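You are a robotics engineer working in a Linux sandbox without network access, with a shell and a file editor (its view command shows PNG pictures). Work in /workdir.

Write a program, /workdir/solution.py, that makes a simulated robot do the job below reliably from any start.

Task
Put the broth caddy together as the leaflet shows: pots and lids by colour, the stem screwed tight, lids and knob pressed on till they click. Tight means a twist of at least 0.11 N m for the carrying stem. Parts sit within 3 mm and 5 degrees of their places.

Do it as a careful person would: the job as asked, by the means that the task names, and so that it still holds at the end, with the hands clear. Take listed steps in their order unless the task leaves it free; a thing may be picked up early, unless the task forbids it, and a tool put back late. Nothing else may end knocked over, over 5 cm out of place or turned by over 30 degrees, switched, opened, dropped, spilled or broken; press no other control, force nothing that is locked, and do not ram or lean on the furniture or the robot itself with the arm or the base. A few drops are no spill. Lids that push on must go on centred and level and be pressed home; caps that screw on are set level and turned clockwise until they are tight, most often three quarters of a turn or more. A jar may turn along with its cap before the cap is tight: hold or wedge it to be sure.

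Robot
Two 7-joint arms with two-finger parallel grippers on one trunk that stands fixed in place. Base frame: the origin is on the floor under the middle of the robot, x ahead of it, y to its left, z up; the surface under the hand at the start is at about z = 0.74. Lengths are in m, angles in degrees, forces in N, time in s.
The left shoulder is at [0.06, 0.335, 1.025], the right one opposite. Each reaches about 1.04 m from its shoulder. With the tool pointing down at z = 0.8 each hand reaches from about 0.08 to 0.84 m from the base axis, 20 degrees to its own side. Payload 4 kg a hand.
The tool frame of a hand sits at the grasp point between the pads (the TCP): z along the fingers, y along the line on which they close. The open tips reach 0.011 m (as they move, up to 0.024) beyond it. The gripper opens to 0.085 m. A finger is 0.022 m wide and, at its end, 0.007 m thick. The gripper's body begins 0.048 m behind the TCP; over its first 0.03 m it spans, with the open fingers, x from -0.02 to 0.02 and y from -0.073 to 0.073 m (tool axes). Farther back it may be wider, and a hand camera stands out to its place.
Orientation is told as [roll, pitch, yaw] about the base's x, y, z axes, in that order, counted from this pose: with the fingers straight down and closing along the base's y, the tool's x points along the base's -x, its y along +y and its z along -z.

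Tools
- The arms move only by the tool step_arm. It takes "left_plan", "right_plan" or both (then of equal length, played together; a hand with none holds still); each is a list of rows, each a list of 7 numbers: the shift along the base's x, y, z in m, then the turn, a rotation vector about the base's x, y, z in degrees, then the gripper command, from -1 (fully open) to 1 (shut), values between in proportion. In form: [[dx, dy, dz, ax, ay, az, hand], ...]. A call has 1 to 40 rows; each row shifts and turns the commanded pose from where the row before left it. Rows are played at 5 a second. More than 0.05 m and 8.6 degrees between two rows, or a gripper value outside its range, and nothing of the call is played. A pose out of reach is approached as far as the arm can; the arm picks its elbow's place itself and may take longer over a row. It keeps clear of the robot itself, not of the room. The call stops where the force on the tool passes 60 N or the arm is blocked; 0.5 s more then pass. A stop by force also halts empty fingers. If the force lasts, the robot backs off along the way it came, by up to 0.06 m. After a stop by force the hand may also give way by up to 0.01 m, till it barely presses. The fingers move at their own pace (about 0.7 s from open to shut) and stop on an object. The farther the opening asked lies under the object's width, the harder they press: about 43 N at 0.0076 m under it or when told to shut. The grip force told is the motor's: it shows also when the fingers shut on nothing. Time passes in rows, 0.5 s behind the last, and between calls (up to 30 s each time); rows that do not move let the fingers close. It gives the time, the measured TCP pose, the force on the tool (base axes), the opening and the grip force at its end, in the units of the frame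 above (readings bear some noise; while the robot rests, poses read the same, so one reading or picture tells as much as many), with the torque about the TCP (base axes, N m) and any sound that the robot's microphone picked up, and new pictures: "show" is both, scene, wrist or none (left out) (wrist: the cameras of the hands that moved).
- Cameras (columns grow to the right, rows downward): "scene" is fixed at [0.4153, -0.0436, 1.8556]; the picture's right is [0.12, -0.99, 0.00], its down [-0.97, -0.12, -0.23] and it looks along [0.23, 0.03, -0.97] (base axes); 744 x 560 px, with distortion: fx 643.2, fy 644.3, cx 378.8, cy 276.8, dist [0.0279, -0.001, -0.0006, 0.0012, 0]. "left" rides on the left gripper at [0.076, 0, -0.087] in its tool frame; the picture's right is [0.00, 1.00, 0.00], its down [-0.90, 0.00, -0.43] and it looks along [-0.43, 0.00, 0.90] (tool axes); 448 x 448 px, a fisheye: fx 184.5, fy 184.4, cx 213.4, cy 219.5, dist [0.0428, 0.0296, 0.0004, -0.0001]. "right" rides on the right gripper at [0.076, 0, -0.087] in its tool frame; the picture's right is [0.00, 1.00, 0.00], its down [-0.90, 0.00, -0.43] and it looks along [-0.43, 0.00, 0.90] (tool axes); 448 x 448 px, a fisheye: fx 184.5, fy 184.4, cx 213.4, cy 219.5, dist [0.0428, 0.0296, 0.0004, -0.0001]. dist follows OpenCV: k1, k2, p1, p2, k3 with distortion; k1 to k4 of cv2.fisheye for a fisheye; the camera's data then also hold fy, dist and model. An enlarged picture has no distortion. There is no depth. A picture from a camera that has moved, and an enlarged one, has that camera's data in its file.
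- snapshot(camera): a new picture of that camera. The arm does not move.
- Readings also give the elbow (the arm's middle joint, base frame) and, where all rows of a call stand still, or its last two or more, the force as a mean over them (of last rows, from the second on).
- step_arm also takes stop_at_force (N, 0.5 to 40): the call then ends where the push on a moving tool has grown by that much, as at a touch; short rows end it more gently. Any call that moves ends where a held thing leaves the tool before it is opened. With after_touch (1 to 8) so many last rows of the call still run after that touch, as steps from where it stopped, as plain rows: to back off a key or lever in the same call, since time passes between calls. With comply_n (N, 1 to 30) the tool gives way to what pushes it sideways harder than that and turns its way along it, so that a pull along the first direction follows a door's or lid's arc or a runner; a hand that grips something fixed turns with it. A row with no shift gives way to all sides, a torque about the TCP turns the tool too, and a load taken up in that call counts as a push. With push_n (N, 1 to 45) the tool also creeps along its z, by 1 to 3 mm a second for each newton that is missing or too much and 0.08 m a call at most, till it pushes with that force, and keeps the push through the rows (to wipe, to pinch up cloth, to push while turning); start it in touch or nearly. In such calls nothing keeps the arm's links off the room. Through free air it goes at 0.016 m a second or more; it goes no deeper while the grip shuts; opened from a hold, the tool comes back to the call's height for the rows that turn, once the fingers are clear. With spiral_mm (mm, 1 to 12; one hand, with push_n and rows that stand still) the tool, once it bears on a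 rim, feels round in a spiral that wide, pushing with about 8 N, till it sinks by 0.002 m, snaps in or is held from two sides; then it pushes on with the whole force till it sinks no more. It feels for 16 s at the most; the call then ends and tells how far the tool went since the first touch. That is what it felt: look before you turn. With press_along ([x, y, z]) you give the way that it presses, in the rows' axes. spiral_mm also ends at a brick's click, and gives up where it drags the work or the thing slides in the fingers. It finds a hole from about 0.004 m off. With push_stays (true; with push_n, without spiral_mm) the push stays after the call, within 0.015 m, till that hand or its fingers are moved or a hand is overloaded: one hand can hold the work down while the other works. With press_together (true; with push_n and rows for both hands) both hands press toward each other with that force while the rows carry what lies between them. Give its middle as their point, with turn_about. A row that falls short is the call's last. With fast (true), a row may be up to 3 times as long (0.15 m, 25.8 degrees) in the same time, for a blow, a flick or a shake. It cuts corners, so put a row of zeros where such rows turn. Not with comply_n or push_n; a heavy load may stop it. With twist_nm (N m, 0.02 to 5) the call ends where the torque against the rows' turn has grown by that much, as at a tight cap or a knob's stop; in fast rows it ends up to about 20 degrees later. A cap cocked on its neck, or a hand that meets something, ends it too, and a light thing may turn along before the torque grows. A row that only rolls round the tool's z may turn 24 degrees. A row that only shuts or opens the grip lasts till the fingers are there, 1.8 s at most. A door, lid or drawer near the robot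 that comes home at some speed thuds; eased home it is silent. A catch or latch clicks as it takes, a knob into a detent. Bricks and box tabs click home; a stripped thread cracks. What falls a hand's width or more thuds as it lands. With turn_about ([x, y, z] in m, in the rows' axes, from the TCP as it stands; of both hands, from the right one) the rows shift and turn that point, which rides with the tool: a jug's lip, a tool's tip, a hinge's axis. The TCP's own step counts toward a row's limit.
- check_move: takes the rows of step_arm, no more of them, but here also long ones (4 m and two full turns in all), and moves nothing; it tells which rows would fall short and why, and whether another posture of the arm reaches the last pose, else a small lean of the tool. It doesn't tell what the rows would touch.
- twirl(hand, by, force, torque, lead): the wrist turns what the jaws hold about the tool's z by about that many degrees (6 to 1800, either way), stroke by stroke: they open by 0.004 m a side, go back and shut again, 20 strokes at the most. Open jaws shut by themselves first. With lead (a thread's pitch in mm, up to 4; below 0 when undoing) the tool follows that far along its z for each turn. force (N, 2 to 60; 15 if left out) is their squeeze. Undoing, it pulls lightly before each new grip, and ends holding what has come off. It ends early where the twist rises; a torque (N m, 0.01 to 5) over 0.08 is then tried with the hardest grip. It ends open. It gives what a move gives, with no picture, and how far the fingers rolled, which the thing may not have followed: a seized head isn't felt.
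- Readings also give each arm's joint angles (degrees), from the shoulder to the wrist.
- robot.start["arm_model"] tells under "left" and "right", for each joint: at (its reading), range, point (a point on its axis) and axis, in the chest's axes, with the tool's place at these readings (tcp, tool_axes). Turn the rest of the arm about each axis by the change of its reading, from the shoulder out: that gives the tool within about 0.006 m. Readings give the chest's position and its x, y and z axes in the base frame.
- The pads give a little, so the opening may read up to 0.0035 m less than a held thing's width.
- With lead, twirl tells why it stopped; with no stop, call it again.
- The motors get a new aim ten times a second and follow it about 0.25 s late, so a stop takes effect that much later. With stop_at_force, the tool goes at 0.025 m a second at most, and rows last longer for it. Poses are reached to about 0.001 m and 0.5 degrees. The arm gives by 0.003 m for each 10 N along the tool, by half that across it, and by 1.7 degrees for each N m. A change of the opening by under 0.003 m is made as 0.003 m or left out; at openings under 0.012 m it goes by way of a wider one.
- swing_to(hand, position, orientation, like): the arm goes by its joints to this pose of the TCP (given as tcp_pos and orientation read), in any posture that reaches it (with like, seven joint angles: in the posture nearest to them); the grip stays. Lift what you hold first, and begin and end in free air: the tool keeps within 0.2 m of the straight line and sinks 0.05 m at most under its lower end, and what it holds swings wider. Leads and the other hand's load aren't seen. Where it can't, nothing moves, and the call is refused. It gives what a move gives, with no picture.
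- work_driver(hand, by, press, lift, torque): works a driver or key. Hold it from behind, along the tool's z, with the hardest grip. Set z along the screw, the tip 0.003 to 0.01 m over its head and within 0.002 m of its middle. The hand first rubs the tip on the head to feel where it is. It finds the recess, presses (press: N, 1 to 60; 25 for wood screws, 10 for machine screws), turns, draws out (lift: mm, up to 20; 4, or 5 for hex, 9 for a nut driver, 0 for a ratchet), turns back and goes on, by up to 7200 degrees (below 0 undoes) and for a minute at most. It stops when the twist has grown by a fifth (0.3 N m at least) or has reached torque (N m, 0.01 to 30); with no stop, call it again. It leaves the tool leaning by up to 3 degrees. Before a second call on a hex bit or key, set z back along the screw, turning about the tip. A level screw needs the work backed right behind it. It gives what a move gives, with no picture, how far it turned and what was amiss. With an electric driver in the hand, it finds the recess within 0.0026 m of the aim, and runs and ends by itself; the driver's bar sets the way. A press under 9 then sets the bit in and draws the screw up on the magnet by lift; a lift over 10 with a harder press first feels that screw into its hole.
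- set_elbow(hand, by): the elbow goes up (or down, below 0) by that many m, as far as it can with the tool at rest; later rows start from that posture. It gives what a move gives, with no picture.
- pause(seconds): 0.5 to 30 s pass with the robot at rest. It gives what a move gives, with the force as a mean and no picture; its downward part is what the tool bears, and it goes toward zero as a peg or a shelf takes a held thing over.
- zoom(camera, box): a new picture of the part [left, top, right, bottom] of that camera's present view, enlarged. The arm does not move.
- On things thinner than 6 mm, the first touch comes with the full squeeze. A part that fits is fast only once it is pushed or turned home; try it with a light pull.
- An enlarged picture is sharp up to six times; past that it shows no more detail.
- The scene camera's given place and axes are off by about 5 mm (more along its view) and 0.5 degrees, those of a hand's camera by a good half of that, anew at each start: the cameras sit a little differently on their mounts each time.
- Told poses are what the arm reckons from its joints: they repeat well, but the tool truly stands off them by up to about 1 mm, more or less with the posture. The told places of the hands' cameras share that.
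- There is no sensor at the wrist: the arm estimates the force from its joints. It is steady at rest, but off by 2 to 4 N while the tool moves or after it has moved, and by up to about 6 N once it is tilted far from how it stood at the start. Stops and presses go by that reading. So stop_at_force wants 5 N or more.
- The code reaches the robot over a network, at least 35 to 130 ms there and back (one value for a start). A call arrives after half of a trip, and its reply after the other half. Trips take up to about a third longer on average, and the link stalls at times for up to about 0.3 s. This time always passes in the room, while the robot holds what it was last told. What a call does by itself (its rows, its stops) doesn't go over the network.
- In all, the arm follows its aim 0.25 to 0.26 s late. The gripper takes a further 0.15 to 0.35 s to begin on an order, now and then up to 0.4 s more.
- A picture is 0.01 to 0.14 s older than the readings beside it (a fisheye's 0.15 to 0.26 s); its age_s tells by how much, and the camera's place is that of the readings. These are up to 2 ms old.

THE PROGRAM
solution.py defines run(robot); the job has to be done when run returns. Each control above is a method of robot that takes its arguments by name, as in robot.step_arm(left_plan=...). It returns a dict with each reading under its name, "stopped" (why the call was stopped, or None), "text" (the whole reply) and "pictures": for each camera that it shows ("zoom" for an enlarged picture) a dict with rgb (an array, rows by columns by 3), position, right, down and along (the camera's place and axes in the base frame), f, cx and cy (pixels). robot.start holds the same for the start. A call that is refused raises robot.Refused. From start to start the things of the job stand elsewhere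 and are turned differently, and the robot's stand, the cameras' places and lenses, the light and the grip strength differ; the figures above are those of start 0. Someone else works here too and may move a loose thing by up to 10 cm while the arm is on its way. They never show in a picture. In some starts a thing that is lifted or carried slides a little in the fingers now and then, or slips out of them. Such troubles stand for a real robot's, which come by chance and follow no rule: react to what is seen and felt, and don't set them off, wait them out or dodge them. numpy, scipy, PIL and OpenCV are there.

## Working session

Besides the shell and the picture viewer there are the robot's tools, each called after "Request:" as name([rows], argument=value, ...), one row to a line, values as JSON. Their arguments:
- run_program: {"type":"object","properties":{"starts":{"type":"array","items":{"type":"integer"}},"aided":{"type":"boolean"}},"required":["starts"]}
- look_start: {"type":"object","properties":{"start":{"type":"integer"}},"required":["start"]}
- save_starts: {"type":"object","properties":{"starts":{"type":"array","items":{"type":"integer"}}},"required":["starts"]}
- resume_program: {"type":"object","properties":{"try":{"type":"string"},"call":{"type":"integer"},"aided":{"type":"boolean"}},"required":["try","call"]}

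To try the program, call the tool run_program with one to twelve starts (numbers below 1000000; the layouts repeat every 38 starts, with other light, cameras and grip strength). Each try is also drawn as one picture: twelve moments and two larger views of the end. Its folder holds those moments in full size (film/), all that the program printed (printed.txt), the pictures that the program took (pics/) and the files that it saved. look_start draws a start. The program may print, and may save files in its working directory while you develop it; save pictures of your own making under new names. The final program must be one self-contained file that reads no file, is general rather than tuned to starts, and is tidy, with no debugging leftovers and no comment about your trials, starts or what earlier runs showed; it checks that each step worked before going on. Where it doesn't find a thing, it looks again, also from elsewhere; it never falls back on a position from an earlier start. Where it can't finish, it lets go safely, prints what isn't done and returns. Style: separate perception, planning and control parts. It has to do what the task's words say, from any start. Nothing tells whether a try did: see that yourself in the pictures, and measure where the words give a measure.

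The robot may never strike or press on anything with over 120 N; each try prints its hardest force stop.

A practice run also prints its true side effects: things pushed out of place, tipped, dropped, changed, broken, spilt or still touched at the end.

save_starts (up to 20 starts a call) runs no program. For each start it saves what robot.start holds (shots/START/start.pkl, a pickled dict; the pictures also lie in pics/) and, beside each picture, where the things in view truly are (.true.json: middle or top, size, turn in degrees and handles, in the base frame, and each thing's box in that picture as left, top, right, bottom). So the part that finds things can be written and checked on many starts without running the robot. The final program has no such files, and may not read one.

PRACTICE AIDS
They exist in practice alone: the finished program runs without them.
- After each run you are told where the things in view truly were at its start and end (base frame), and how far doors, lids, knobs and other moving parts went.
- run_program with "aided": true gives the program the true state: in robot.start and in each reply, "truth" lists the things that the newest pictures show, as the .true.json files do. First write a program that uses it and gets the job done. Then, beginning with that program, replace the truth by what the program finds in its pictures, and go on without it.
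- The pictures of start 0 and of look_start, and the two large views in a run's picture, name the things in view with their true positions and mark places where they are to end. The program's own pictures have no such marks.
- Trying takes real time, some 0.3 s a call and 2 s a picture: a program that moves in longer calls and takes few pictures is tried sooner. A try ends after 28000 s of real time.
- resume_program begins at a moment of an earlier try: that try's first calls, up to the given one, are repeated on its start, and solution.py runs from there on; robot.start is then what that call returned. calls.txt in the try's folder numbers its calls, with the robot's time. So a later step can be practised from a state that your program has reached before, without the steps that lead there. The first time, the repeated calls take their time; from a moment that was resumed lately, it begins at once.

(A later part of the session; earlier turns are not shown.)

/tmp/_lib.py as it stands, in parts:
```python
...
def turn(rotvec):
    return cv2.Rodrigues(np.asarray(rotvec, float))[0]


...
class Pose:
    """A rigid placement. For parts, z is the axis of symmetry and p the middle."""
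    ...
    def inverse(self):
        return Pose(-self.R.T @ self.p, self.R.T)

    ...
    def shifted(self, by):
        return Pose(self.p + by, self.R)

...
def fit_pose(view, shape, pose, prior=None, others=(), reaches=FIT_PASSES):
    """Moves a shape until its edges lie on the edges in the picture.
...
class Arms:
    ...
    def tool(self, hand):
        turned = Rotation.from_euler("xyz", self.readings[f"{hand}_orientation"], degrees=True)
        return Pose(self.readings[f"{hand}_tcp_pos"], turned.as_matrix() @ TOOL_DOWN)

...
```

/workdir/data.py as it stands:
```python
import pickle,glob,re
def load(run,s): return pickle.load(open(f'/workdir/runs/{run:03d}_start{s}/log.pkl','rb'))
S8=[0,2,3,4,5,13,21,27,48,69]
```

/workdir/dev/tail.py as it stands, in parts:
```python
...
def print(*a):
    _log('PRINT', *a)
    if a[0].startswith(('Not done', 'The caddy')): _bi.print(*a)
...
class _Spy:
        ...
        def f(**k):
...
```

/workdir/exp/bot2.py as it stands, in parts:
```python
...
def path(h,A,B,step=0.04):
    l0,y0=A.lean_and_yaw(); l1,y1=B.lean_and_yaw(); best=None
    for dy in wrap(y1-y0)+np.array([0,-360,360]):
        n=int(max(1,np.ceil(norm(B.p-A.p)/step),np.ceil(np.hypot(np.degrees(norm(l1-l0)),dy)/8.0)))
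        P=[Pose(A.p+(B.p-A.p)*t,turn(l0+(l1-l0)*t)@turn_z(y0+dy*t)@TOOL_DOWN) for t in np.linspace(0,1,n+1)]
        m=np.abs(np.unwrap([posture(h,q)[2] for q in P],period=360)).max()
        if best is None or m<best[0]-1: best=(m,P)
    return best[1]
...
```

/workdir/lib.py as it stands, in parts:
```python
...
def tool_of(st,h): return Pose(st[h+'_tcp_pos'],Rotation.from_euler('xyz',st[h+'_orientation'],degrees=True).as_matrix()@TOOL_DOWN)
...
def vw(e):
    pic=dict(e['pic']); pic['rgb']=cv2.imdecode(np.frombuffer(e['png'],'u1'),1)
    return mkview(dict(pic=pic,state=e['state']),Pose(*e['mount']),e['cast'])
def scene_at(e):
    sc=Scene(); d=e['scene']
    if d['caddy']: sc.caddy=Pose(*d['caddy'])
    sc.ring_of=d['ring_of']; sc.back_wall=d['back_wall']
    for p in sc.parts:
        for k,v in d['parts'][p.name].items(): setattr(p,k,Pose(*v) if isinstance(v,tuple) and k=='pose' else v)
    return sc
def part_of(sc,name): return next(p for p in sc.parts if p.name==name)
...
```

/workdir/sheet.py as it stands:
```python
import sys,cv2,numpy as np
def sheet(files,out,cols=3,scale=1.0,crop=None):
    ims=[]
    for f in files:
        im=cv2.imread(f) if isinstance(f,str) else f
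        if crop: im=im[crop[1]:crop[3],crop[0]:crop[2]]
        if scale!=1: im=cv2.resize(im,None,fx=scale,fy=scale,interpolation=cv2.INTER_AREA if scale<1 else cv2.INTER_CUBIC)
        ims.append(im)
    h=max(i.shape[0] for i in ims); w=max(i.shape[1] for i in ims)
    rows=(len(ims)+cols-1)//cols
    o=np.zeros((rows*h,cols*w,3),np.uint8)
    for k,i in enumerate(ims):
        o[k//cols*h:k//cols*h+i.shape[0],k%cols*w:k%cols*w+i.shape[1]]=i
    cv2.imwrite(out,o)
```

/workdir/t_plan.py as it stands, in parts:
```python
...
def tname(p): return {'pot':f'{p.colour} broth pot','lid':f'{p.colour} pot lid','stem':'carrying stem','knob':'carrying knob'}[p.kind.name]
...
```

View /tmp/a.png

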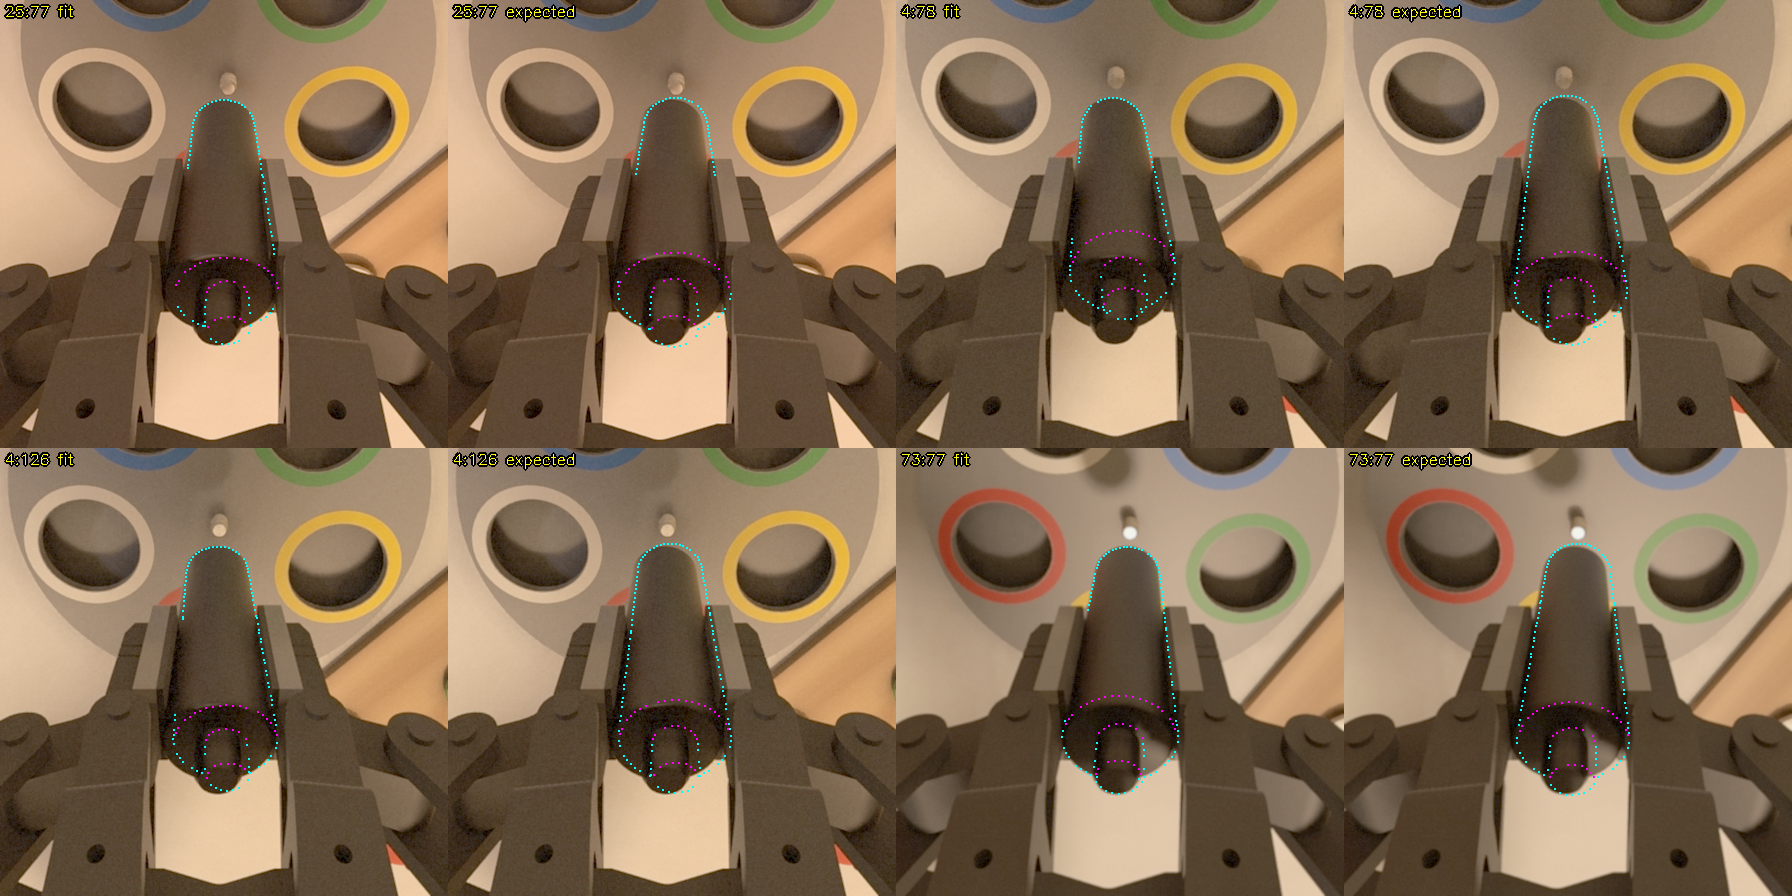

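```bash
cd /workdir && cat > /tmp/t.py <<'EOF'
import sys; sys.path.insert(0,'/workdir')
from lib import *
from t_plan import tname
from multiprocessing import Pool
def job(c):
    r,s,n,e=c
    view=vw(e); sc=scene_at(e); ld=e['scene']['loads'][e['hand']]; tool=tool_of(e['state'],e['hand']); part=part_of(sc,ld[0]); expected=Pose(*ld[1])
    t=e['truth'][tname(part)]
    def gripped(start, slack):
        def prior(pose):
            held = tool.inverse() @ pose
            return np.r_[(held.p - start.p) / [0.002 * slack, 0.0007, 0.002 * slack],
                         (held.axis - start.axis) / [0.025 * slack, 0.025, 0.025 * slack]]
        return fit_pose(view, part.shape, tool @ start, prior)
    fits=[gripped(expected,1)]
    if fits[0].support<.8:
        for swing, x, z in itertools.product((-0.5, -0.25, 0, 0.25, 0.5), (-0.006, 0, 0.006), (0, 0.007, 0.014)):
            swung = Pose([x, 0, z + 0.012], turn([0, swing, 0])) @ expected.shifted([0, 0, -0.012])
            fits.append(gripped(swung, 4))
    err=lambda p:(np.round((p.p-t['centre'])*1e3,1),round(p.tilt-t['tilt'],1))
    return r,s,n,err(tool@expected),[(f.support,f.evidence,*err(f.pose)) for f in fits]
R={}
with Pool(2) as P:
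    for k in ('stem','knob','lid','pot'):
        R[k]=P.map(job,pickle.load(open(f'/tmp/held_{k}.pkl','rb')),4)
pickle.dump(R,open('/tmp/heldR.pkl','wb'))
for k,rows in R.items():
    print('==',k,len(rows),'tight support pct',np.percentile([r[4][0][0] for r in rows],[0,5,25,50]))
    for r,s,n,e0,fs in rows:
        b=max(fs,key=lambda f:f[0])
        if np.abs(e0[0]).max()>3.5 or abs(e0[1])>2.5 or b[0]>fs[0][0]+.03:
            print(r,s,n,'exp',e0[0],e0[1],'| tight %.2f %.0f'%fs[0][:2],fs[0][2],fs[0][3],'| loose %.2f %.0f'%b[:2],b[2],b[3])
EOF
time OMP_NUM_THREADS=1 python /tmp/t.py
```

```text
== stem 100 tight support pct [0.3854 0.6031 0.7944 0.8682]
12 11 73 exp [-0.1 -0.6  0.3] -0.9 | tight 0.62 32 [-0.8  0.8  1. ] -0.3 | loose 0.65 23 [-11.8   6.6  -5.5] 14.6
12 15 75 exp [1.4 0.4 0.7] 0.1 | tight 0.58 23 [1.1 0.9 1.6] 0.2 | loose 0.80 66 [-1.8 -0.  -1.9] 1.6
12 18 65 exp [-1.   1.3 -3.4] 3.0 | tight 0.91 123 [-0.   0.6 -0.3] 2.2 | loose 0.91 123 [-0.   0.6 -0.3] 2.2
12 19 68 exp [-0.  -0.7  0.6] 0.2 | tight 0.73 56 [-0.5 -0.3  0.3] 0.5 | loose 0.76 63 [-1.1 -0.8 -0.7] 1.1
12 9 79 exp [ 1.4  0.7 -0.8] 0.1 | tight 0.62 29 [-0.4  0.7 -0.5] 0.8 | loose 0.84 76 [-0.7  1.2  0. ] 0.1
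15 25 77 exp [0.7 0.5 1.4] 0.1 | tight 0.59 22 [-0.3  0.4  1.6] 1.6 | loose 0.69 41 [-2.8 -1.6 -3. ] 2.4
15 34 76 exp [-0.6 -1.6 -3.9] 1.1 | tight 0.81 98 [-0.2 -0.9 -1.9] 1.0 | loose 0.81 98 [-0.2 -0.9 -1.9] 1.0
15 4 47 exp [-0.7 -0.8  0.4] -3.0 | tight 0.87 111 [-1.   0.   0.6] -2.3 | loose 0.87 111 [-1.   0.   0.6] -2.3
15 4 78 exp [1.5 1.  1.8] 0.3 | tight 0.60 28 [0.3 1.  2.2] 1.4 | loose 0.67 41 [-0.4  0.5 -4. ] 3.1
15 4 126 exp [0.9 1.  0.1] 0.1 | tight 0.60 27 [-0.3  1.   0.5] 1.4 | loose 0.64 36 [-0.4  0.9 -5. ] 3.7
15 4 169 exp [1.1 0.1 1. ] 0.2 | tight 0.39 -21 [ 1.6 -0.1  1.2] 0.2 | loose 0.63 30 [-2.8 -2.3 -4. ] 2.6
16 29 103 exp [2.9 8.5 0.3] -0.1 | tight 0.82 96 [2.  8.1 0.1] 0.5 | loose 0.82 96 [2.  8.1 0.1] 0.5
16 30 108 exp [ 0.3 -0.5  6.6] -0.5 | tight 0.56 15 [ 1.6 -1.1  5.9] 0.3 | loose 0.92 90 [-0.1 -0.7  0.4] 0.0
16 38 62 exp [ 0.9 -2.5  1. ] -1.8 | tight 0.79 64 [-1.  -0.9  1.5] -0.8 | loose 0.94 90 [-1.3 -0.8  1.4] -0.4
16 38 79 exp [0.6 1.1 5.5] 0.2 | tight 0.61 31 [0.4 0.6 4.2] 0.9 | loose 0.80 70 [-1.7 -0.1  0.7] 0.5
16 41 72 exp [ 1.2 -1.5 -0.9] -0.8 | tight 0.77 55 [-0.6 -1.1 -0.1] -0.5 | loose 0.89 76 [-0.6 -1.6  1.4] -0.3
16 54 65 exp [ 1.4 -0.8  3.6] -0.9 | tight 0.91 82 [0.9 0.7 2.8] -0.2 | loose 0.91 82 [0.9 0.7 2.8] -0.2
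16 58 76 exp [1.1 0.5 1.8] 0.1 | tight 0.72 54 [0.4 0.7 0.9] 0.7 | loose 0.82 74 [-0.7 -0.1 -0.8] 0.3
16 60 59 exp [ 0.2 -0.6  3.1] -0.8 | tight 0.67 36 [0.9 0.1 3.3] -0.6 | loose 0.82 48 [-1.8  3.2 -2.3] 3.5
16 60 76 exp [0.9 0.6 3.7] 0.4 | tight 0.68 43 [2.1 0.9 2. ] 1.4 | loose 0.91 92 [ 1.5  0.5 -0.9] 0.8
16 73 60 exp [ 0.8 -1.9  1.4] -0.8 | tight 0.80 59 [-1.2  0.3  1.4] -0.6 | loose 0.88 76 [-1.5  0.5 -0.3] -0.5
16 73 77 exp [1.7 0.4 1.5] 0.3 | tight 0.68 44 [0.7 0.8 1.9] 1.1 | loose 0.74 57 [2.3 1.8 3.2] 2.5
== knob 35 tight support pct [0.46   0.5748 0.8483 0.8691]
12 15 323 exp [ 0.4 -0.2  1.2] 0.1 | tight 0.62 43 [0.8 1.1 1.5] 0.3 | loose 0.71 54 [-4.5 -2.8 -6. ] 28.0
12 15 326 exp [-1.2 -1.9 -8.5] -28.0 | tight 0.60 29 [-0.6 -1.4 -8.1] -27.8 | loose 0.81 95 [-0.6  0.6 -0.9] 0.0
12 9 399 exp [2.  1.3 1. ] 0.1 | tight 0.52 13 [1.3 1.5 1.8] 0.3 | loose 0.91 121 [-1.   1.7  0.1] 0.6
16 38 342 exp [1.5 0.7 5.9] -0.8 | tight 0.46 -10 [1.4 0.5 7.3] -0.5 | loose 0.87 132 [-0.5 -0.1  0. ] 0.2
== lid 160 tight support pct [0.7166 0.8353 0.8759 0.8985]
12 6 264 exp [ 0.5 -0.5 -1.3] -3.6 | tight 0.89 214 [ 0.8 -0.5 -0.2] -0.4 | loose 0.89 214 [ 0.8 -0.5 -0.2] -0.4
16 35 305 exp [-0.  -0.7 -0.2] -2.7 | tight 0.90 208 [ 0.3 -1.6 -0.3] -0.9 | loose 0.90 208 [ 0.3 -1.6 -0.3] -0.9
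16 60 265 exp [ 2.9  1.8 -3. ] -3.7 | tight 0.89 200 [ 1.8 -0.2 -0.3] -0.7 | loose 0.89 200 [ 1.8 -0.2 -0.3] -0.7
16 73 330 exp [ 0.2  0.1 -0.1] -3.8 | tight 0.85 193 [-0.4  0.7  0. ] -0.8 | loose 0.85 193 [-0.4  0.7  0. ] -0.8
== pot 173 tight support pct [0.6115 0.7236 0.8429 0.8655]
12 10 130 exp [ 2.8  1.1 -1. ] -2.8 | tight 0.67 99 [0.2 0.5 0.2] -2.3 | loose 0.83 181 [-0.9 -0.2 -0.5] -0.2
12 6 115 exp [ 0.2 -1.9  0.4] 60.2 | tight 0.61 62 [-0.2 -1.4 -0.2] 60.4 | loose 0.65 80 [ 0.  -1.  -0.2] 60.9
15 26 119 exp [-0.5 -0.4 -1.3] 0.1 | tight 0.71 111 [-1.  -0.6 -2.7] 0.3 | loose 0.74 139 [-1.2 -0.7 -1.1] 2.3
15 29 167 exp [ 0.3 -0.6 -1.2] 0.3 | tight 0.78 155 [-0.5  0.4 -2.1] 0.7 | loose 0.85 190 [-0.3 -0.3 -0.3] 0.1
15 30 159 exp [ 0.3 -0.3  1.8] -178.6 | tight 0.66 95 [1.9 0.  0.4] -177.9 | loose 0.88 187 [ 0.6 -0.5 -0.3] -178.3
15 30 189 exp [ 103.2 -491.8   61. ] -13.9 | tight 0.90 210 [ 103.7 -492.9   61. ] -13.7 | loose 0.90 210 [ 103.7 -492.9   61. ] -13.7
15 30 210 exp [ -72.1 -253.6   57.8] 0.1 | tight 0.89 208 [ -71.1 -253.4   58.7] 0.4 | loose 0.89 208 [ -71.1 -253.4   58.7] 0.4
15 34 226 exp [-0.7 -1.  -2.5] -0.7 | tight 0.73 119 [-0.9 -0.7 -3.2] -0.6 | loose 0.76 136 [-0.1 -0.3 -2.4] 0.5
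16 29 180 exp [-0.3  1.2 -2.4] 0.4 | tight 0.76 142 [-0.4  0.7 -2.4] 0.5 | loose 0.85 195 [-0.2  0.  -0.5] 0.1
16 41 199 exp [ 1.1  0.7 -2.2] 0.2 | tight 0.75 133 [-0.6 -0.8 -2.9] 0.8 | loose 0.90 212 [ 0.2 -0.5 -0.6] 0.2
16 54 157 exp [ 0.1  2.3 -4.8] 0.1 | tight 0.70 117 [-0.1  1.6 -3.4] 0.6 | loose 0.87 214 [ 0.   0.5 -0.6] 0.1
real	0m51.535s
user	1m35.917s
sys	0m2.896s
```

```bash
cd /workdir && wc -l src/*.py && cat src/00_head.py src/10_geometry.py src/20_shapes.py
```

```text
   35 src/00_head.py
  128 src/10_geometry.py
  248 src/20_shapes.py
  237 src/30_vision.py
  314 src/35_finders.py
  275 src/40_scene.py
  358 src/50_planning.py
  125 src/60_control.py
  364 src/70_job.py
 2084 total
"""Puts the broth caddy together: stem, pots, lids and knob, in the leaflet's order.

Perception fits models of the parts to the edges in the hand cameras' pictures.
Planning chooses hands, grasps and routes that are in reach and clear of everything else.
Control moves the arms, by feel wherever they may touch something.
The job ties these together, checks every step and starts over from what it sees after a setback.

Lengths are in metres and angles in degrees, unless a name or a comment says otherwise.
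"""

import contextlib
import itertools
from dataclasses import dataclass

import cv2
import numpy as np
from scipy.optimize import least_squares, linear_sum_assignment
from scipy.spatial.transform import Rotation

COLOURS = ("white", "blue", "green", "yellow", "red")
SIDES = {"left": 1, "right": -1}

TABLE_Z = 0.74
BOARD_Z = TABLE_Z + 0.008
CADDY_TOP_Z = TABLE_Z + 0.026
HOLE_Z = TABLE_Z + 0.004
POT_TOP_Z = HOLE_Z + 0.058
FREE_STRIP_X = 0.37  # bare table between the robot and the boards, where parts can be stood up
BOARDS_FROM_X = 0.41


class Setback(Exception):
    """A step did not work out; the job looks again and has another go."""


# ======================================================================================
# Geometry
# ======================================================================================

UP = np.array([0.0, 0.0, 1.0])
TOOL_DOWN = np.diag([-1.0, 1.0, -1.0])


def unit(v):
    v = np.asarray(v, float)
    return v / np.maximum(np.linalg.norm(v, axis=-1, keepdims=True), 1e-12)


def norm(v):
    return float(np.linalg.norm(v))


def level_distance(a, b):
    return float(np.hypot(a[0] - b[0], a[1] - b[1]))


def turn(rotvec):
    return cv2.Rodrigues(np.asarray(rotvec, float))[0]


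def turn_of(matrix):
    return Rotation.from_matrix(matrix).as_rotvec()


def turn_z(degrees):
    return turn(UP * np.radians(degrees))


def heading(degrees):
    return np.array([np.cos(np.radians(degrees)), np.sin(np.radians(degrees)), 0.0])


def azimuth(v):
    return float(np.degrees(np.arctan2(v[1], v[0])))


def angle(a, b):
    return float(np.degrees(np.arccos(np.clip(unit(a) @ unit(b), -1, 1))))


def wrap(degrees):
    return (degrees + 180.0) % 360.0 - 180.0


def shortest_turn(a, b):
    """Rotation vector that carries direction a to direction b."""
    axis = np.cross(a, b)
    if norm(axis) < 1e-9:
        axis = np.cross(a, [1.0, 0.0, 0.0] if abs(a[0]) < 0.9 else [0.0, 1.0, 0.0])
    return unit(axis) * np.radians(angle(a, b))


def leaning(tilt, toward):
    """Unit vector that leans from the vertical by `tilt` toward the azimuth `toward`."""
    return np.cos(np.radians(tilt)) * UP + np.sin(np.radians(tilt)) * heading(toward)


def ramp(x, none, full):
    """0 where x is at `none`, 1 where it is at `full`, and linear between."""
    return np.clip((x - none) / (full - none), 0, 1)


class Pose:
    """A rigid placement. For parts, z is the axis of symmetry and p the middle."""

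    def __init__(self, p, R=None):
        self.p = np.array(p, float)
        self.R = np.eye(3) if R is None else np.array(R, float)

    @staticmethod
    def of_part(p, axis):
        tip_over = turn([0.0, np.radians(angle(axis, UP)), 0.0])
        return Pose(p, turn_z(azimuth(axis)) @ tip_over)

    @staticmethod
    def of_tool(p, yaw, back=UP):
        """Tool pose whose wrist lies in the direction `back` from the fingers."""
        return Pose(p, turn(shortest_turn(UP, unit(back))) @ turn_z(yaw) @ TOOL_DOWN)

    @property
    def axis(self):
        return self.R[:, 2]

    @property
    def tilt(self):
        return angle(self.axis, UP)

    def __matmul__(self, other):
        return Pose(self.p + self.R @ other.p, self.R @ other.R)

    def inverse(self):
        return Pose(-self.R.T @ self.p, self.R.T)

    def to_world(self, points):
        return points @ self.R.T + self.p

    def to_local(self, points):
        return (points - self.p) @ self.R

    def shifted(self, by):
        return Pose(self.p + by, self.R)

    def reversed(self):
        """A part's pose turned end for end."""
        return Pose.of_part(self.p, -self.axis)

    def raised(self, by):
        return self.shifted(by * UP)

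    def backed(self, by):
        """A tool pose drawn back along its own fingers."""
        return self.shifted(-by * self.axis)

    def apart(self, other):
        """The distance and the angle between two poses."""
        return norm(other.p - self.p), float(np.degrees(norm(turn_of(other.R @ self.R.T))))

    def lean_and_yaw(self):
        """Splits a tool pose into a lean (rotation vector) and a yaw (degrees)."""
        lean = shortest_turn(UP, -self.axis)
        return lean, azimuth((turn(-lean) @ self.R @ TOOL_DOWN)[:, 0])


# ======================================================================================
# Models of the parts and of the hand
# ======================================================================================

CREASE_WEIGHT = 0.3  # a crease shows less surely than a silhouette does
SHUT, OPEN = 0.0, 0.085


class Outline:
    """Points on edges that a camera should see, with the edge's direction and a weight."""

    def __init__(self, points, tangents, weights):
        self.points, self.tangents, self.weights = points, tangents, weights

    def __getitem__(self, keep):
        return Outline(self.points[keep], self.tangents[keep], self.weights[keep])

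    def __len__(self):
        return len(self.points)

    @staticmethod
    def join(pieces):
        return Outline(*(np.concatenate(column) for column in zip(*pieces)))


def ring_directions(radius, spacing):
    count = max(8, int(2 * np.pi * radius / spacing))
    a = np.arange(count) * 2 * np.pi / count
    zero = np.zeros(count)
    return np.c_[np.cos(a), np.sin(a), zero], np.c_[-np.sin(a), np.cos(a), zero]


def revolved(profile):
    """Points on the circles that (radius, height) pairs sweep round the z axis."""
    return np.concatenate([r * ring_directions(r, 0.006)[0] + z * UP for r, z in profile])


class Solid:
    """A solid of revolution, from a profile of (radius, height, rounding) in millimetres."""

    CELL = 0.00025

    def __init__(self, profile):
        table = np.array(profile, float) / 1000
        self.height = table[:, 1].max()
        self.radius = table[:, 0].max()
        self.corners = table[:, :2] - [0, self.height / 2]
        self.rounding = table[:, 2]
        self.reach = float(np.linalg.norm(self.corners, axis=1).max())
        sides = np.diff(self.corners, axis=0)
        self.normals = unit(np.c_[sides[:, 1], -sides[:, 0]])
        before, after = np.roll(self.normals, 1, axis=0), self.normals
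        mitres = (before + after) / np.maximum(1 + np.sum(before * after, axis=1), 0.1)[:, None]
        self.hubs = self.corners[:-1] - self.rounding[:-1, None] * mitres
        spokes = self.rounding[:-1, None, None] * np.stack([before, after], axis=1)
        polygon = np.vstack([*(self.hubs[:, None] + spokes), self.corners[-1]])
        self.starts, self.sides = polygon[1::2], polygon[2::2] - polygon[1::2]
        self.core = self.cells_within(polygon + [0, self.height / 2])
        self.skin = revolved(np.concatenate([np.linspace(a, b, int(norm(b - a) / 0.007) + 2)[:-1]
                                             for a, b in zip(self.corners, self.corners[1:])]))

    def cells_within(self, polygon):
        """A grid over the half section (height by radius), true well inside the polygon."""
        size = int(self.height / self.CELL) + 1, int(self.radius / self.CELL) + 1
        filled = np.zeros(size, np.uint8)
        cv2.fillPoly(filled, [np.round(polygon / self.CELL).astype(np.int32)], 1)
        kernel = cv2.getStructuringElement(cv2.MORPH_ELLIPSE, (7, 7))
        padded = cv2.copyMakeBorder(filled, 3, 3, 0, 3, cv2.BORDER_CONSTANT, value=0)
        return cv2.erode(padded, kernel)[3:-3, :-3] > 0

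    def edges(self, eye, spacing):
        """Silhouettes (weight 1) and creases (less) as seen from `eye`, in the solid's frame."""
        pieces = []
        for j in range(1, len(self.corners) - 1):
            before, after, hub = self.normals[j - 1], self.normals[j], self.hubs[j]
            convex = before[0] * after[1] - before[1] * after[0] > 0
            out, along = ring_directions(self.corners[j, 0], spacing)
            sight = np.c_[hub[0] - out @ eye, np.full(len(out), hub[1] - eye[2])]
            s0, s1 = sight @ before, sight @ after
            rim = (s0 * s1 < 0) & convex
            crease = (s0 < 0) & (s1 < 0) & (before @ after < 0.9)
            grazing = np.abs(s1)[:, None] * before + np.abs(s0)[:, None] * after
            spot = hub + self.rounding[j] * unit(np.where(rim[:, None], grazing, before + after))
            weights = np.where(rim, 1.0, np.where(crease, CREASE_WEIGHT, 0.0))
            pieces.append((out * spot[:, :1] + UP * spot[:, 1:], along, weights))
        for start, side, normal in zip(self.starts, self.sides, self.normals):
            if normal[0] < 0.3 or norm(side) < 0.003:
                continue
            cosine = (start - [0, eye[2]]) @ normal / (normal[0] * max(norm(eye[:2]), 1e-9))
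            count = max(1, int(norm(side) / spacing))
            spots = start + side * ((np.arange(count) + 0.5) / count)[:, None]
            for sign in (-1, 1):
                out = heading(azimuth(eye) + sign * np.degrees(np.arccos(np.clip(cosine, -1, 1))))
                along = np.tile(unit(out * side[0] + UP * side[1]), (count, 1))
                pieces.append((out * spots[:, :1] + UP * spots[:, 1:], along,
                               np.full(count, float(abs(cosine) < 1))))
        return Outline.join(pieces)

    def hides(self, eye, points):
        """Which of the points lie behind the solid as seen from `eye` (the solid's frame)."""
        toward = eye - points
        length = np.linalg.norm(toward, axis=1)
        toward = toward / length[:, None]
        middle = -np.sum(points * toward, axis=1)
        half = np.sqrt(np.maximum(self.reach ** 2 - np.sum(points ** 2, axis=1) + middle ** 2, 0))
        near, far = np.maximum(middle - half, 0.001), np.minimum(middle + half, length)
        hidden = np.zeros(len(points), bool)
        test = far > near
        steps = near[test, None] + (far - near)[test, None] * np.linspace(0, 1, 48)
        q = points[test, None] + steps[..., None] * toward[test, None]
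        row = np.round((q[..., 2] + self.height / 2) / self.CELL).astype(int)
        column = np.round(np.hypot(q[..., 0], q[..., 1]) / self.CELL).astype(int)
        inside = (row >= 0) & (row < self.core.shape[0]) & (column < self.core.shape[1])
        hidden[test] = (inside & self.core[row * inside, column * inside]).any(axis=1)
        return hidden

    def outline(self, eye, spacing):
        edges = self.edges(eye, spacing)
        edges = edges[edges.weights > 0]
        return edges[~self.hides(eye, edges.points)]

    def depth_below_middle(self, axis):
        """How far the lowest point lies under the middle when the axis points this way."""
        across = np.hypot(axis[0], axis[1])
        return float(np.max(self.corners[:, 0] * across - self.corners[:, 1] * axis[2]))


class Circles:
    """A flat pattern of circles, each given as (middle, radius, weight)."""

    def __init__(self, circles):
        self.circles = circles

    def outline(self, eye, spacing):
        pieces = []
        for middle, radius, weight in self.circles:
            out, along = ring_directions(radius, spacing)
            pieces.append((middle + radius * out, along, np.full(len(out), weight)))
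        return Outline.join(pieces)


# The caddy's frame lies on its top, at the foot of the stud, with x toward a ring.
CADDY_RADIUS, RING_OUTER, RING_INNER = 0.1019, 0.0325, 0.0255
RINGS = np.array([0.067 * heading(72 * k) for k in range(5)])
CADDY = Circles([(np.zeros(3), CADDY_RADIUS, CREASE_WEIGHT)]
                + [(middle, RING_OUTER, 1.0) for middle in RINGS]
                + [(middle, RING_INNER, CREASE_WEIGHT) for middle in RINGS])
CADDY_BODY = Solid([(0, 0, 0), (101.9, 0, 0), (101.9, 26, 0), (0, 26, 0)])
CADDY_SKIN = revolved([(r, 0) for r in np.linspace(0, CADDY_RADIUS, 12)] + [(0.004, 0.012)])

POT = Solid([(0, 0, 0), (22.9, 0, 0), (24.9, 2, 0), (24.9, 58, 0.6), (22.1, 58, 0), (22.1, 5, 0),
             (0, 5, 0)])
LID = Solid([(0, 0, 0), (20, 0, 0), (21.8, 3.5, 0), (21.8, 6, 0), (26, 6, 0), (26, 9, 0),
             (9.1, 10.8, 0), (10.5, 22, 0), (9, 23.5, 0), (0, 23.5, 0)])
STEM = Solid([(0, 15, 0), (4.2, 15, 0), (4.2, 0, 0), (12.25, 0, 0.9), (12.25, 80, 0.9),
              (4.9, 80, 0), (4.9, 89, 1.6), (0, 89, 0)])
KNOB = Solid([(0, 10, 0), (5.3, 10, 0), (5.3, 0, 0), (11.4, 0, 0.5), (11.4, 10, 0),
              (18.9, 10, 1.7), (18.9, 24, 4.1), (0, 24, 0)])
POT_MOUTH = Circles([(UP * POT.height / 2, radius, 1.0) for radius in (0.0249, 0.0221)])


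@dataclass
class Kind:
    """A sort of part, and what the robot has to know to see it and to handle it."""

    name: str
    shape: Solid
    attitudes: list  # (tilt, number of directions) in which it usually lies
    flat_tilts: tuple  # tilts at which it rests on a flat surface
    drop_tilts: tuple  # tilts at which it may be let go on the table
    grips: list  # (width, height above the foot, how far the finger tips may go past it)
    seat_height: float  # of its foot over the caddy's top, when it is home
    way_in: float  # from where it first meets its place until it is home
    play: float  # how far above home it may stop before it is pressed or screwed
    direct_tilt: float  # up to this tilt it goes straight to its place, else it is stood up first
    grip_slant: float  # the most that the fingers may slant to its axis when they put it in

    def rests_flat(self, pose):
        return min(abs(pose.tilt - tilt) for tilt in self.flat_tilts) < 1.5

    def axes(self, anyhow):
        """The directions to try for its axis: the usual ones, or all."""
        attitudes = list(self.attitudes)
        if anyhow:
            step = 14 if self.shape is STEM else 22
            attitudes += [(tilt, round(360 / step * np.sin(np.radians(tilt))))
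                          for tilt in range(step, 175, step)]
        return [leaning(tilt, 360 * k / count) for tilt, count in attitudes for k in range(count)]


DEPTHS = (0.011, 0.0075, 0.005, 0.003)
KINDS = {kind.name: kind for kind in (
    Kind("stem", STEM, attitudes=[(0, 1), (90, 36)],
         flat_tilts=(0, 90), drop_tilts=(0, 90),
         grips=[(0.025, 0.060, (0.022, 0.015, 0.005, 0.003))]
         + [(0.025, height, DEPTHS) for height in (0.045, 0.070, 0.030, 0.015)],
         seat_height=0.0, way_in=0.012, play=0.008, direct_tilt=5, grip_slant=0),
    Kind("pot", POT, attitudes=[(0, 1), (16, 8), (90, 18), (180, 1)],
         flat_tilts=(0, 90, 180), drop_tilts=(0, 90, 180),
         grips=[(0.050, 0.048, (0.016, 0.011, 0.005)), (0.050, 0.030, DEPTHS),
                (0.050, 0.010, (0.016, 0.011, 0.005))],
         seat_height=-0.022, way_in=0.022, play=0.004, direct_tilt=30, grip_slant=35),
    Kind("lid", LID, attitudes=[(0, 1), (20, 8), (139, 12), (180, 1)],
         flat_tilts=(0, 180), drop_tilts=(0, 20, 40, 139, 180),
         grips=[(0.021, 0.022, (0.0095, 0.007, 0.0055, 0.004)),
                (0.052, 0.0075, (0.007, 0.005, 0.003))],
         seat_height=0.030, way_in=0.006, play=0.0035, direct_tilt=30, grip_slant=30),
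    Kind("knob", KNOB, attitudes=[(0, 1), (20, 6), (51, 12), (90, 12), (180, 1)],
         flat_tilts=(0, 90, 180), drop_tilts=(0, 51, 90, 180),
         grips=[(0.038, 0.016, (0.010, 0.007, 0.005, 0.003)),
                (0.038, 0.012, (0.007, 0.005, 0.003))],
         seat_height=0.080, way_in=0.009, play=0.007, direct_tilt=5, grip_slant=25))}


def tip_reach(opening):
    """How far the finger tips stand beyond the TCP: they swing forward as they close."""
    return float(np.sqrt(0.0575 ** 2 - (opening / 2 - 0.0057) ** 2) - 0.033)


def hand_boxes(opening):
    """The hand as boxes (low corner, high corner) in the tool frame; fingers come first."""
    tip, half = tip_reach(opening), opening / 2
    finger = [((-0.011, half, tip - 0.038), (0.011, half + 0.008, tip)),
              ((-0.009, half, tip - 0.040), (0.009, half + 0.015, tip - 0.015)),
              ((-0.019, half + 0.001, tip - 0.075), (0.019, half + 0.031, tip - 0.040))]
    mirrored = [((a[0], -b[1], a[2]), (b[0], -a[1], b[2])) for a, b in finger]
    span = max(half + 0.031, 0.062)
    body = [((-0.020, -span, -0.085), (0.020, span, -0.048)),
            ((-0.039, -0.045, -0.150), (0.039, 0.045, -0.078)),
            ((0.040, -0.019, -0.125), (0.100, 0.019, -0.070)),
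            ((-0.047, -0.047, -0.350), (0.047, 0.047, -0.150)),
            ((0.040, -0.047, -0.200), (0.085, 0.047, -0.145))]
    return np.array(finger + mirrored + body)


def hand_corners(opening):
    return np.array([corner for box in hand_boxes(opening) for corner in itertools.product(*box.T)])


def hand_gap(opening, points):
    """The least distance between the hand and points in the tool frame; 0 if one is inside."""
    boxes = hand_boxes(opening)
    low, high = boxes.min(axis=(0, 1)) - 0.02, boxes.max(axis=(0, 1)) + 0.02
    points = points[np.all((points > low) & (points < high), axis=1)]
    outside = np.maximum(boxes[:, :1] - points, points - boxes[:, 1:]).clip(min=0)
    return float(np.sqrt(np.min(np.sum(outside ** 2, axis=2), initial=0.02 ** 2)))
```

```bash
cd /workdir && cat src/30_vision.py
```

```text
# ======================================================================================
# Perception: cameras, edges and model fits
# ======================================================================================

PICTURE_SIZE = 448
FAINT_EDGE = 0.02
FIELD_COSINE = np.cos(np.radians(63))
FIT_PASSES = (0.005, 0.003, 0.002, 0.001, 0.0006, 0.0006)


class Lens:
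    """Maps between directions in a camera's frame and pixels."""

    def __init__(self, picture):
        self.f = np.array([picture["f"], picture.get("fy", picture["f"])], float)
        self.centre = np.array([picture["cx"], picture["cy"]], float)
        self.fisheye = picture.get("model") == "fisheye"
        self.k = np.array(picture["dist"], float) if "dist" in picture else np.zeros(4)

    def bend(self, t):
        k, s = self.k, t * t
        if self.fisheye:
            return t * (1 + s * (k[0] + s * (k[1] + s * (k[2] + s * k[3]))))
        return t * (1 + s * (k[0] + s * k[1]))

    def pixels(self, q):
        across = np.maximum(np.hypot(q[..., 0], q[..., 1]), 1e-9)
        if self.fisheye:
            t = np.arctan2(across, q[..., 2])
        else:
            t = across / np.maximum(q[..., 2], 1e-3)
        return q[..., :2] * (self.bend(t) / across)[..., None] * self.f + self.centre

    def directions(self, pixels):
        flat = (pixels - self.centre) / self.f
        grid = np.linspace(0, 1.6 if self.fisheye else 4.0, 800)
        t = np.interp(np.linalg.norm(flat, axis=-1), self.bend(grid), grid)
        if not self.fisheye:
            t = np.arctan(t)
        return np.concatenate([unit(flat) * np.sin(t)[..., None], np.cos(t)[..., None]], axis=-1)


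def told_camera(picture):
    return Pose(picture["position"], Rotation.from_matrix(
        np.array([picture["right"], picture["down"], picture["along"]]).T).as_matrix())


def sample(image, pixels):
    flat = np.asarray(pixels, np.float32).reshape(len(pixels), -1, 2)
    values = cv2.remap(image, flat[..., 0], flat[..., 1], cv2.INTER_LINEAR,
                       borderMode=cv2.BORDER_REPLICATE)
    return values.reshape(pixels.shape[:-1] + image.shape[2:])


class View:
    """A picture, with the camera that took it and the hands that may stand in its way."""

    def __init__(self, picture, mount, hands, cast):
        self.rgb = np.asarray(picture["rgb"], np.float32)
        self.lens = Lens(picture)
        self.told = told_camera(picture)
        self.camera = self.told @ mount
        self.hands = hands
        self.cast = cast
        self.size = np.array(self.rgb.shape[1::-1])
        self.smooth = cv2.GaussianBlur(self.rgb, (0, 0), 0.9)
        self.tone = np.log(self.smooth / cast + 15).astype(np.float32)
        grain = np.linalg.norm(self.tone[::3, 2:] - self.tone[::3, :-2], axis=2)
        self.faint = max(FAINT_EDGE, float(np.median(grain)))
        self.colours = colour_maps(self)
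        self.unexplained = np.ones(self.rgb.shape[:2], np.float32)

    def project(self, points):
        return self.lens.pixels(self.camera.to_local(points))

    def rays(self, pixels):
        return self.lens.directions(pixels) @ self.camera.R.T

    def on_level(self, pixels, z):
        """Where the rays through these pixels meet the level plane at height z."""
        rays = self.rays(pixels)
        return self.camera.p + rays * (z - self.camera.p[2]) / np.minimum(rays[..., 2:], -1e-3)

    def pixel_size(self, point):
        """Metres per pixel round this point."""
        sight = unit(point - self.camera.p)
        steps = turn(shortest_turn(UP, sight)).T[:2] * 0.001
        area = abs(np.linalg.det(self.project(point + steps) - self.project(point)))
        return 0.001 / np.sqrt(area)

    def in_frame(self, points, margin=3):
        local = self.camera.to_local(points)
        pixels = self.lens.pixels(local)
        inside = np.all((pixels > margin) & (pixels < self.size - 1 - margin), axis=-1)
        return inside & (unit(local)[..., 2] > FIELD_COSINE)

    def behind_hands(self, points):
        hidden = np.zeros(len(points), bool)
        for tool, boxes in self.hands:
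            eye = tool.to_local(self.camera.p)
            rays = tool.to_local(points) - eye
            rays = np.where(np.abs(rays) < 1e-9, 1e-9, rays)
            for low, high in boxes:
                a, b = (low - eye) / rays, (high - eye) / rays
                enter, leave = np.minimum(a, b).max(axis=1), np.maximum(a, b).min(axis=1)
                hidden |= (enter < leave) & (enter < 1) & (enter > 0)
        return hidden

    def sees(self, points, others=()):
        """Which points are in the frame and hidden neither by a hand nor by another part."""
        seen = self.in_frame(points) & ~self.behind_hands(points)
        for solid, pose in others:
            seen &= ~solid.hides(pose.to_local(self.camera.p), pose.to_local(points))
        return seen

    def outline(self, shape, pose, others=(), pixels_apart=5):
        """The edges of a shape at this pose that can be seen, and the share they are of all."""
        spacing = np.clip(pixels_apart * self.pixel_size(pose.p), 0.0008, 0.004)
        local = shape.outline(pose.to_local(self.camera.p), spacing)
        edges = Outline(pose.to_world(local.points), local.tangents @ pose.R.T, local.weights)
        along_sight = np.sum(edges.tangents * unit(edges.points - self.camera.p), axis=1)
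        drawn = np.cumsum(np.sqrt(np.maximum(1 - along_sight ** 2, 0)))
        edges = edges[np.diff(np.round(drawn), prepend=0) > 0]
        seen = self.sees(edges.points, others)
        return edges[seen], float(edges.weights[seen].sum() / max(edges.weights.sum(), 1e-9))

    def discount(self, solids, caddy):
        """Marks the edges of things that are known, which are no evidence for anything else."""
        width = max(2, round(0.0075 * self.lens.f[0]))
        for shape, pose in [*solids, (CADDY, caddy)]:
            for pixel in self.project(self.outline(shape, pose, solids, width)[0].points):
                cv2.circle(self.unexplained, np.round(pixel).astype(int).tolist(), width, 0, -1)

    def across(self, edges):
        """Pixels of the edge points and the unit directions across the edges there."""
        pixels = self.project(edges.points)
        along = unit(self.project(edges.points + 0.0002 * edges.tangents) - pixels)
        return pixels, np.c_[along[:, 1], -along[:, 0]]

    def seek_edges(self, pixels, normals, reach):
        """Looks across each expected edge; gives the offset of the best edge and its clarity."""
        steps = np.arange(-np.ceil(reach) - 2, np.ceil(reach) + 3)
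        lines = pixels[:, None] + steps[:, None] * normals[:, None]
        along = np.c_[-normals[:, 1], normals[:, 0]][:, None]
        shifts = (-1.5, 0.0, 1.5)
        tone = sum(sample(self.tone, lines + s * along) for s in shifts) / 3
        light = sum(sample(self.smooth, lines + s * along) for s in shifts) / 3
        rise = np.linalg.norm(tone[:, 2:] - tone[:, :-2], axis=2)
        slope = np.linalg.norm(light[:, 2:] - light[:, :-2], axis=2)
        left, mid, right = slope[:, :-2], slope[:, 1:-1], slope[:, 2:]
        strength = rise[:, 1:-1] * ((mid >= left) & (mid > right))
        nearness = np.exp(-0.5 * (steps[2:-2] / reach) ** 2)
        best = np.argmax(strength / (strength + 0.25) * nearness, axis=1)
        chosen = np.arange(len(best)), best
        left, mid, right, strength = left[chosen], mid[chosen], right[chosen], strength[chosen]
        fine = np.clip(0.5 * (left - right) / np.minimum(left - 2 * mid + right, -1e-6), -0.5, 0.5)
        return steps[2:-2][best] + fine, ramp(strength, self.faint, 3 * self.faint)


def nudged(pose, step):
    """The pose shifted by step[:3] and turned about its own middle by step[3:]."""
    return Pose(pose.p + step[:3], turn(step[3:]) @ pose.R)


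class Fit:
    """A fitted pose and how well the picture bears it out.

    support:  the share of the visible edges that show, leaving aside those of known things
    visible:  the share of the shape's edges that the camera can see
    evidence: the length of edge that shows, less the length that is missing
    """

    def __init__(self, shape, pose, view, others=()):
        self.pose, self.support, self.evidence = pose, 0.0, 0.0
        edges, self.visible = view.outline(shape, pose, others)
        if len(edges) >= 6:
            pixels, normals = view.across(edges)
            offsets, clarity = view.seek_edges(pixels, normals, 2.0)
            slack = max(0.7, 0.0004 / view.pixel_size(pose.p))
            shows = clarity * np.exp(-0.5 * (offsets / slack) ** 2)
            weights = edges.weights * sample(view.unexplained, pixels)
            expected = 0.9 * weights.sum() + 0.1 * edges.weights.sum()
            self.support = float(weights @ shows / expected)
            self.evidence = float(np.sqrt(weights) @ shows - weights @ (1 - shows))


def fit_pose(view, shape, pose, prior=None, others=(), reaches=FIT_PASSES):
    """Moves a shape until its edges lie on the edges in the picture.

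    `prior` maps a pose to residuals, in units of their uncertainty, that hold it to what is
    known otherwise. `reaches` are the search distances of the passes.
    """
    damping = np.diag([1 / 0.01] * 3 + [1 / 0.3] * 3) ** 2
    probes = np.eye(6) * 1e-4
    for reach in reaches:
        edges, _ = view.outline(shape, pose, others)
        if len(edges) < 6:
            break
        pixels, normals = view.across(edges)
        span = float(np.clip(reach / view.pixel_size(pose.p), 1.5, 30))
        offsets, clarity = view.seek_edges(pixels, normals, span)
        moved = [edges.points + d[:3] + np.cross(d[3:], edges.points - pose.p) for d in probes]
        scale = max(0.3 * span, 0.5)
        rows = np.sum((view.project(np.array(moved)) - pixels) * normals, axis=2).T / 1e-4 / scale
        misses, weights = offsets / scale, 0.1 * edges.weights * clarity
        base, pull, step = damping, np.zeros(6), np.zeros(6)
        if prior is not None:
            now = prior(pose)
            slopes = np.array([prior(nudged(pose, d)) - now for d in probes]).T / 1e-4
            base, pull = base + slopes.T @ slopes, -slopes.T @ now
        for softness in (3.0, 1.5, 1.0, 1.0):
            w = weights / (1 + ((misses - rows @ step) / softness) ** 2) ** 2
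            step = np.linalg.solve(base + (rows.T * w) @ rows, pull + (rows.T * w) @ misses)
        pose = nudged(pose, step)
    return Fit(shape, pose, view, others)


def solve_mount(sightings):
    """How a hand camera really sits, from pairs (told camera, caddy in the camera's frame)."""
    first = sightings[0][0] @ sightings[0][1]

    def unpack(x):
        return Pose(x[:3], turn(x[3:6])), Pose([x[6], x[7], CADDY_TOP_Z], turn(UP * x[8]))

    def misses(x):
        mount, caddy = unpack(x)
        out = [x[:3] / 0.003, x[3:6] / np.radians(0.3)]
        for told, seen in sightings:
            found = told @ mount @ seen
            out += [(found.p - caddy.p) / 0.0003, turn_of(found.R @ caddy.R.T) / np.radians(0.1)]
        return np.concatenate(out)

    guess = np.r_[np.zeros(6), first.p[:2], np.radians(azimuth(first.R[:, 0]))]
    solution = least_squares(misses, guess, x_scale=0.001)
    return *unpack(solution.x), float(np.abs(solution.fun[6:]).max())
```

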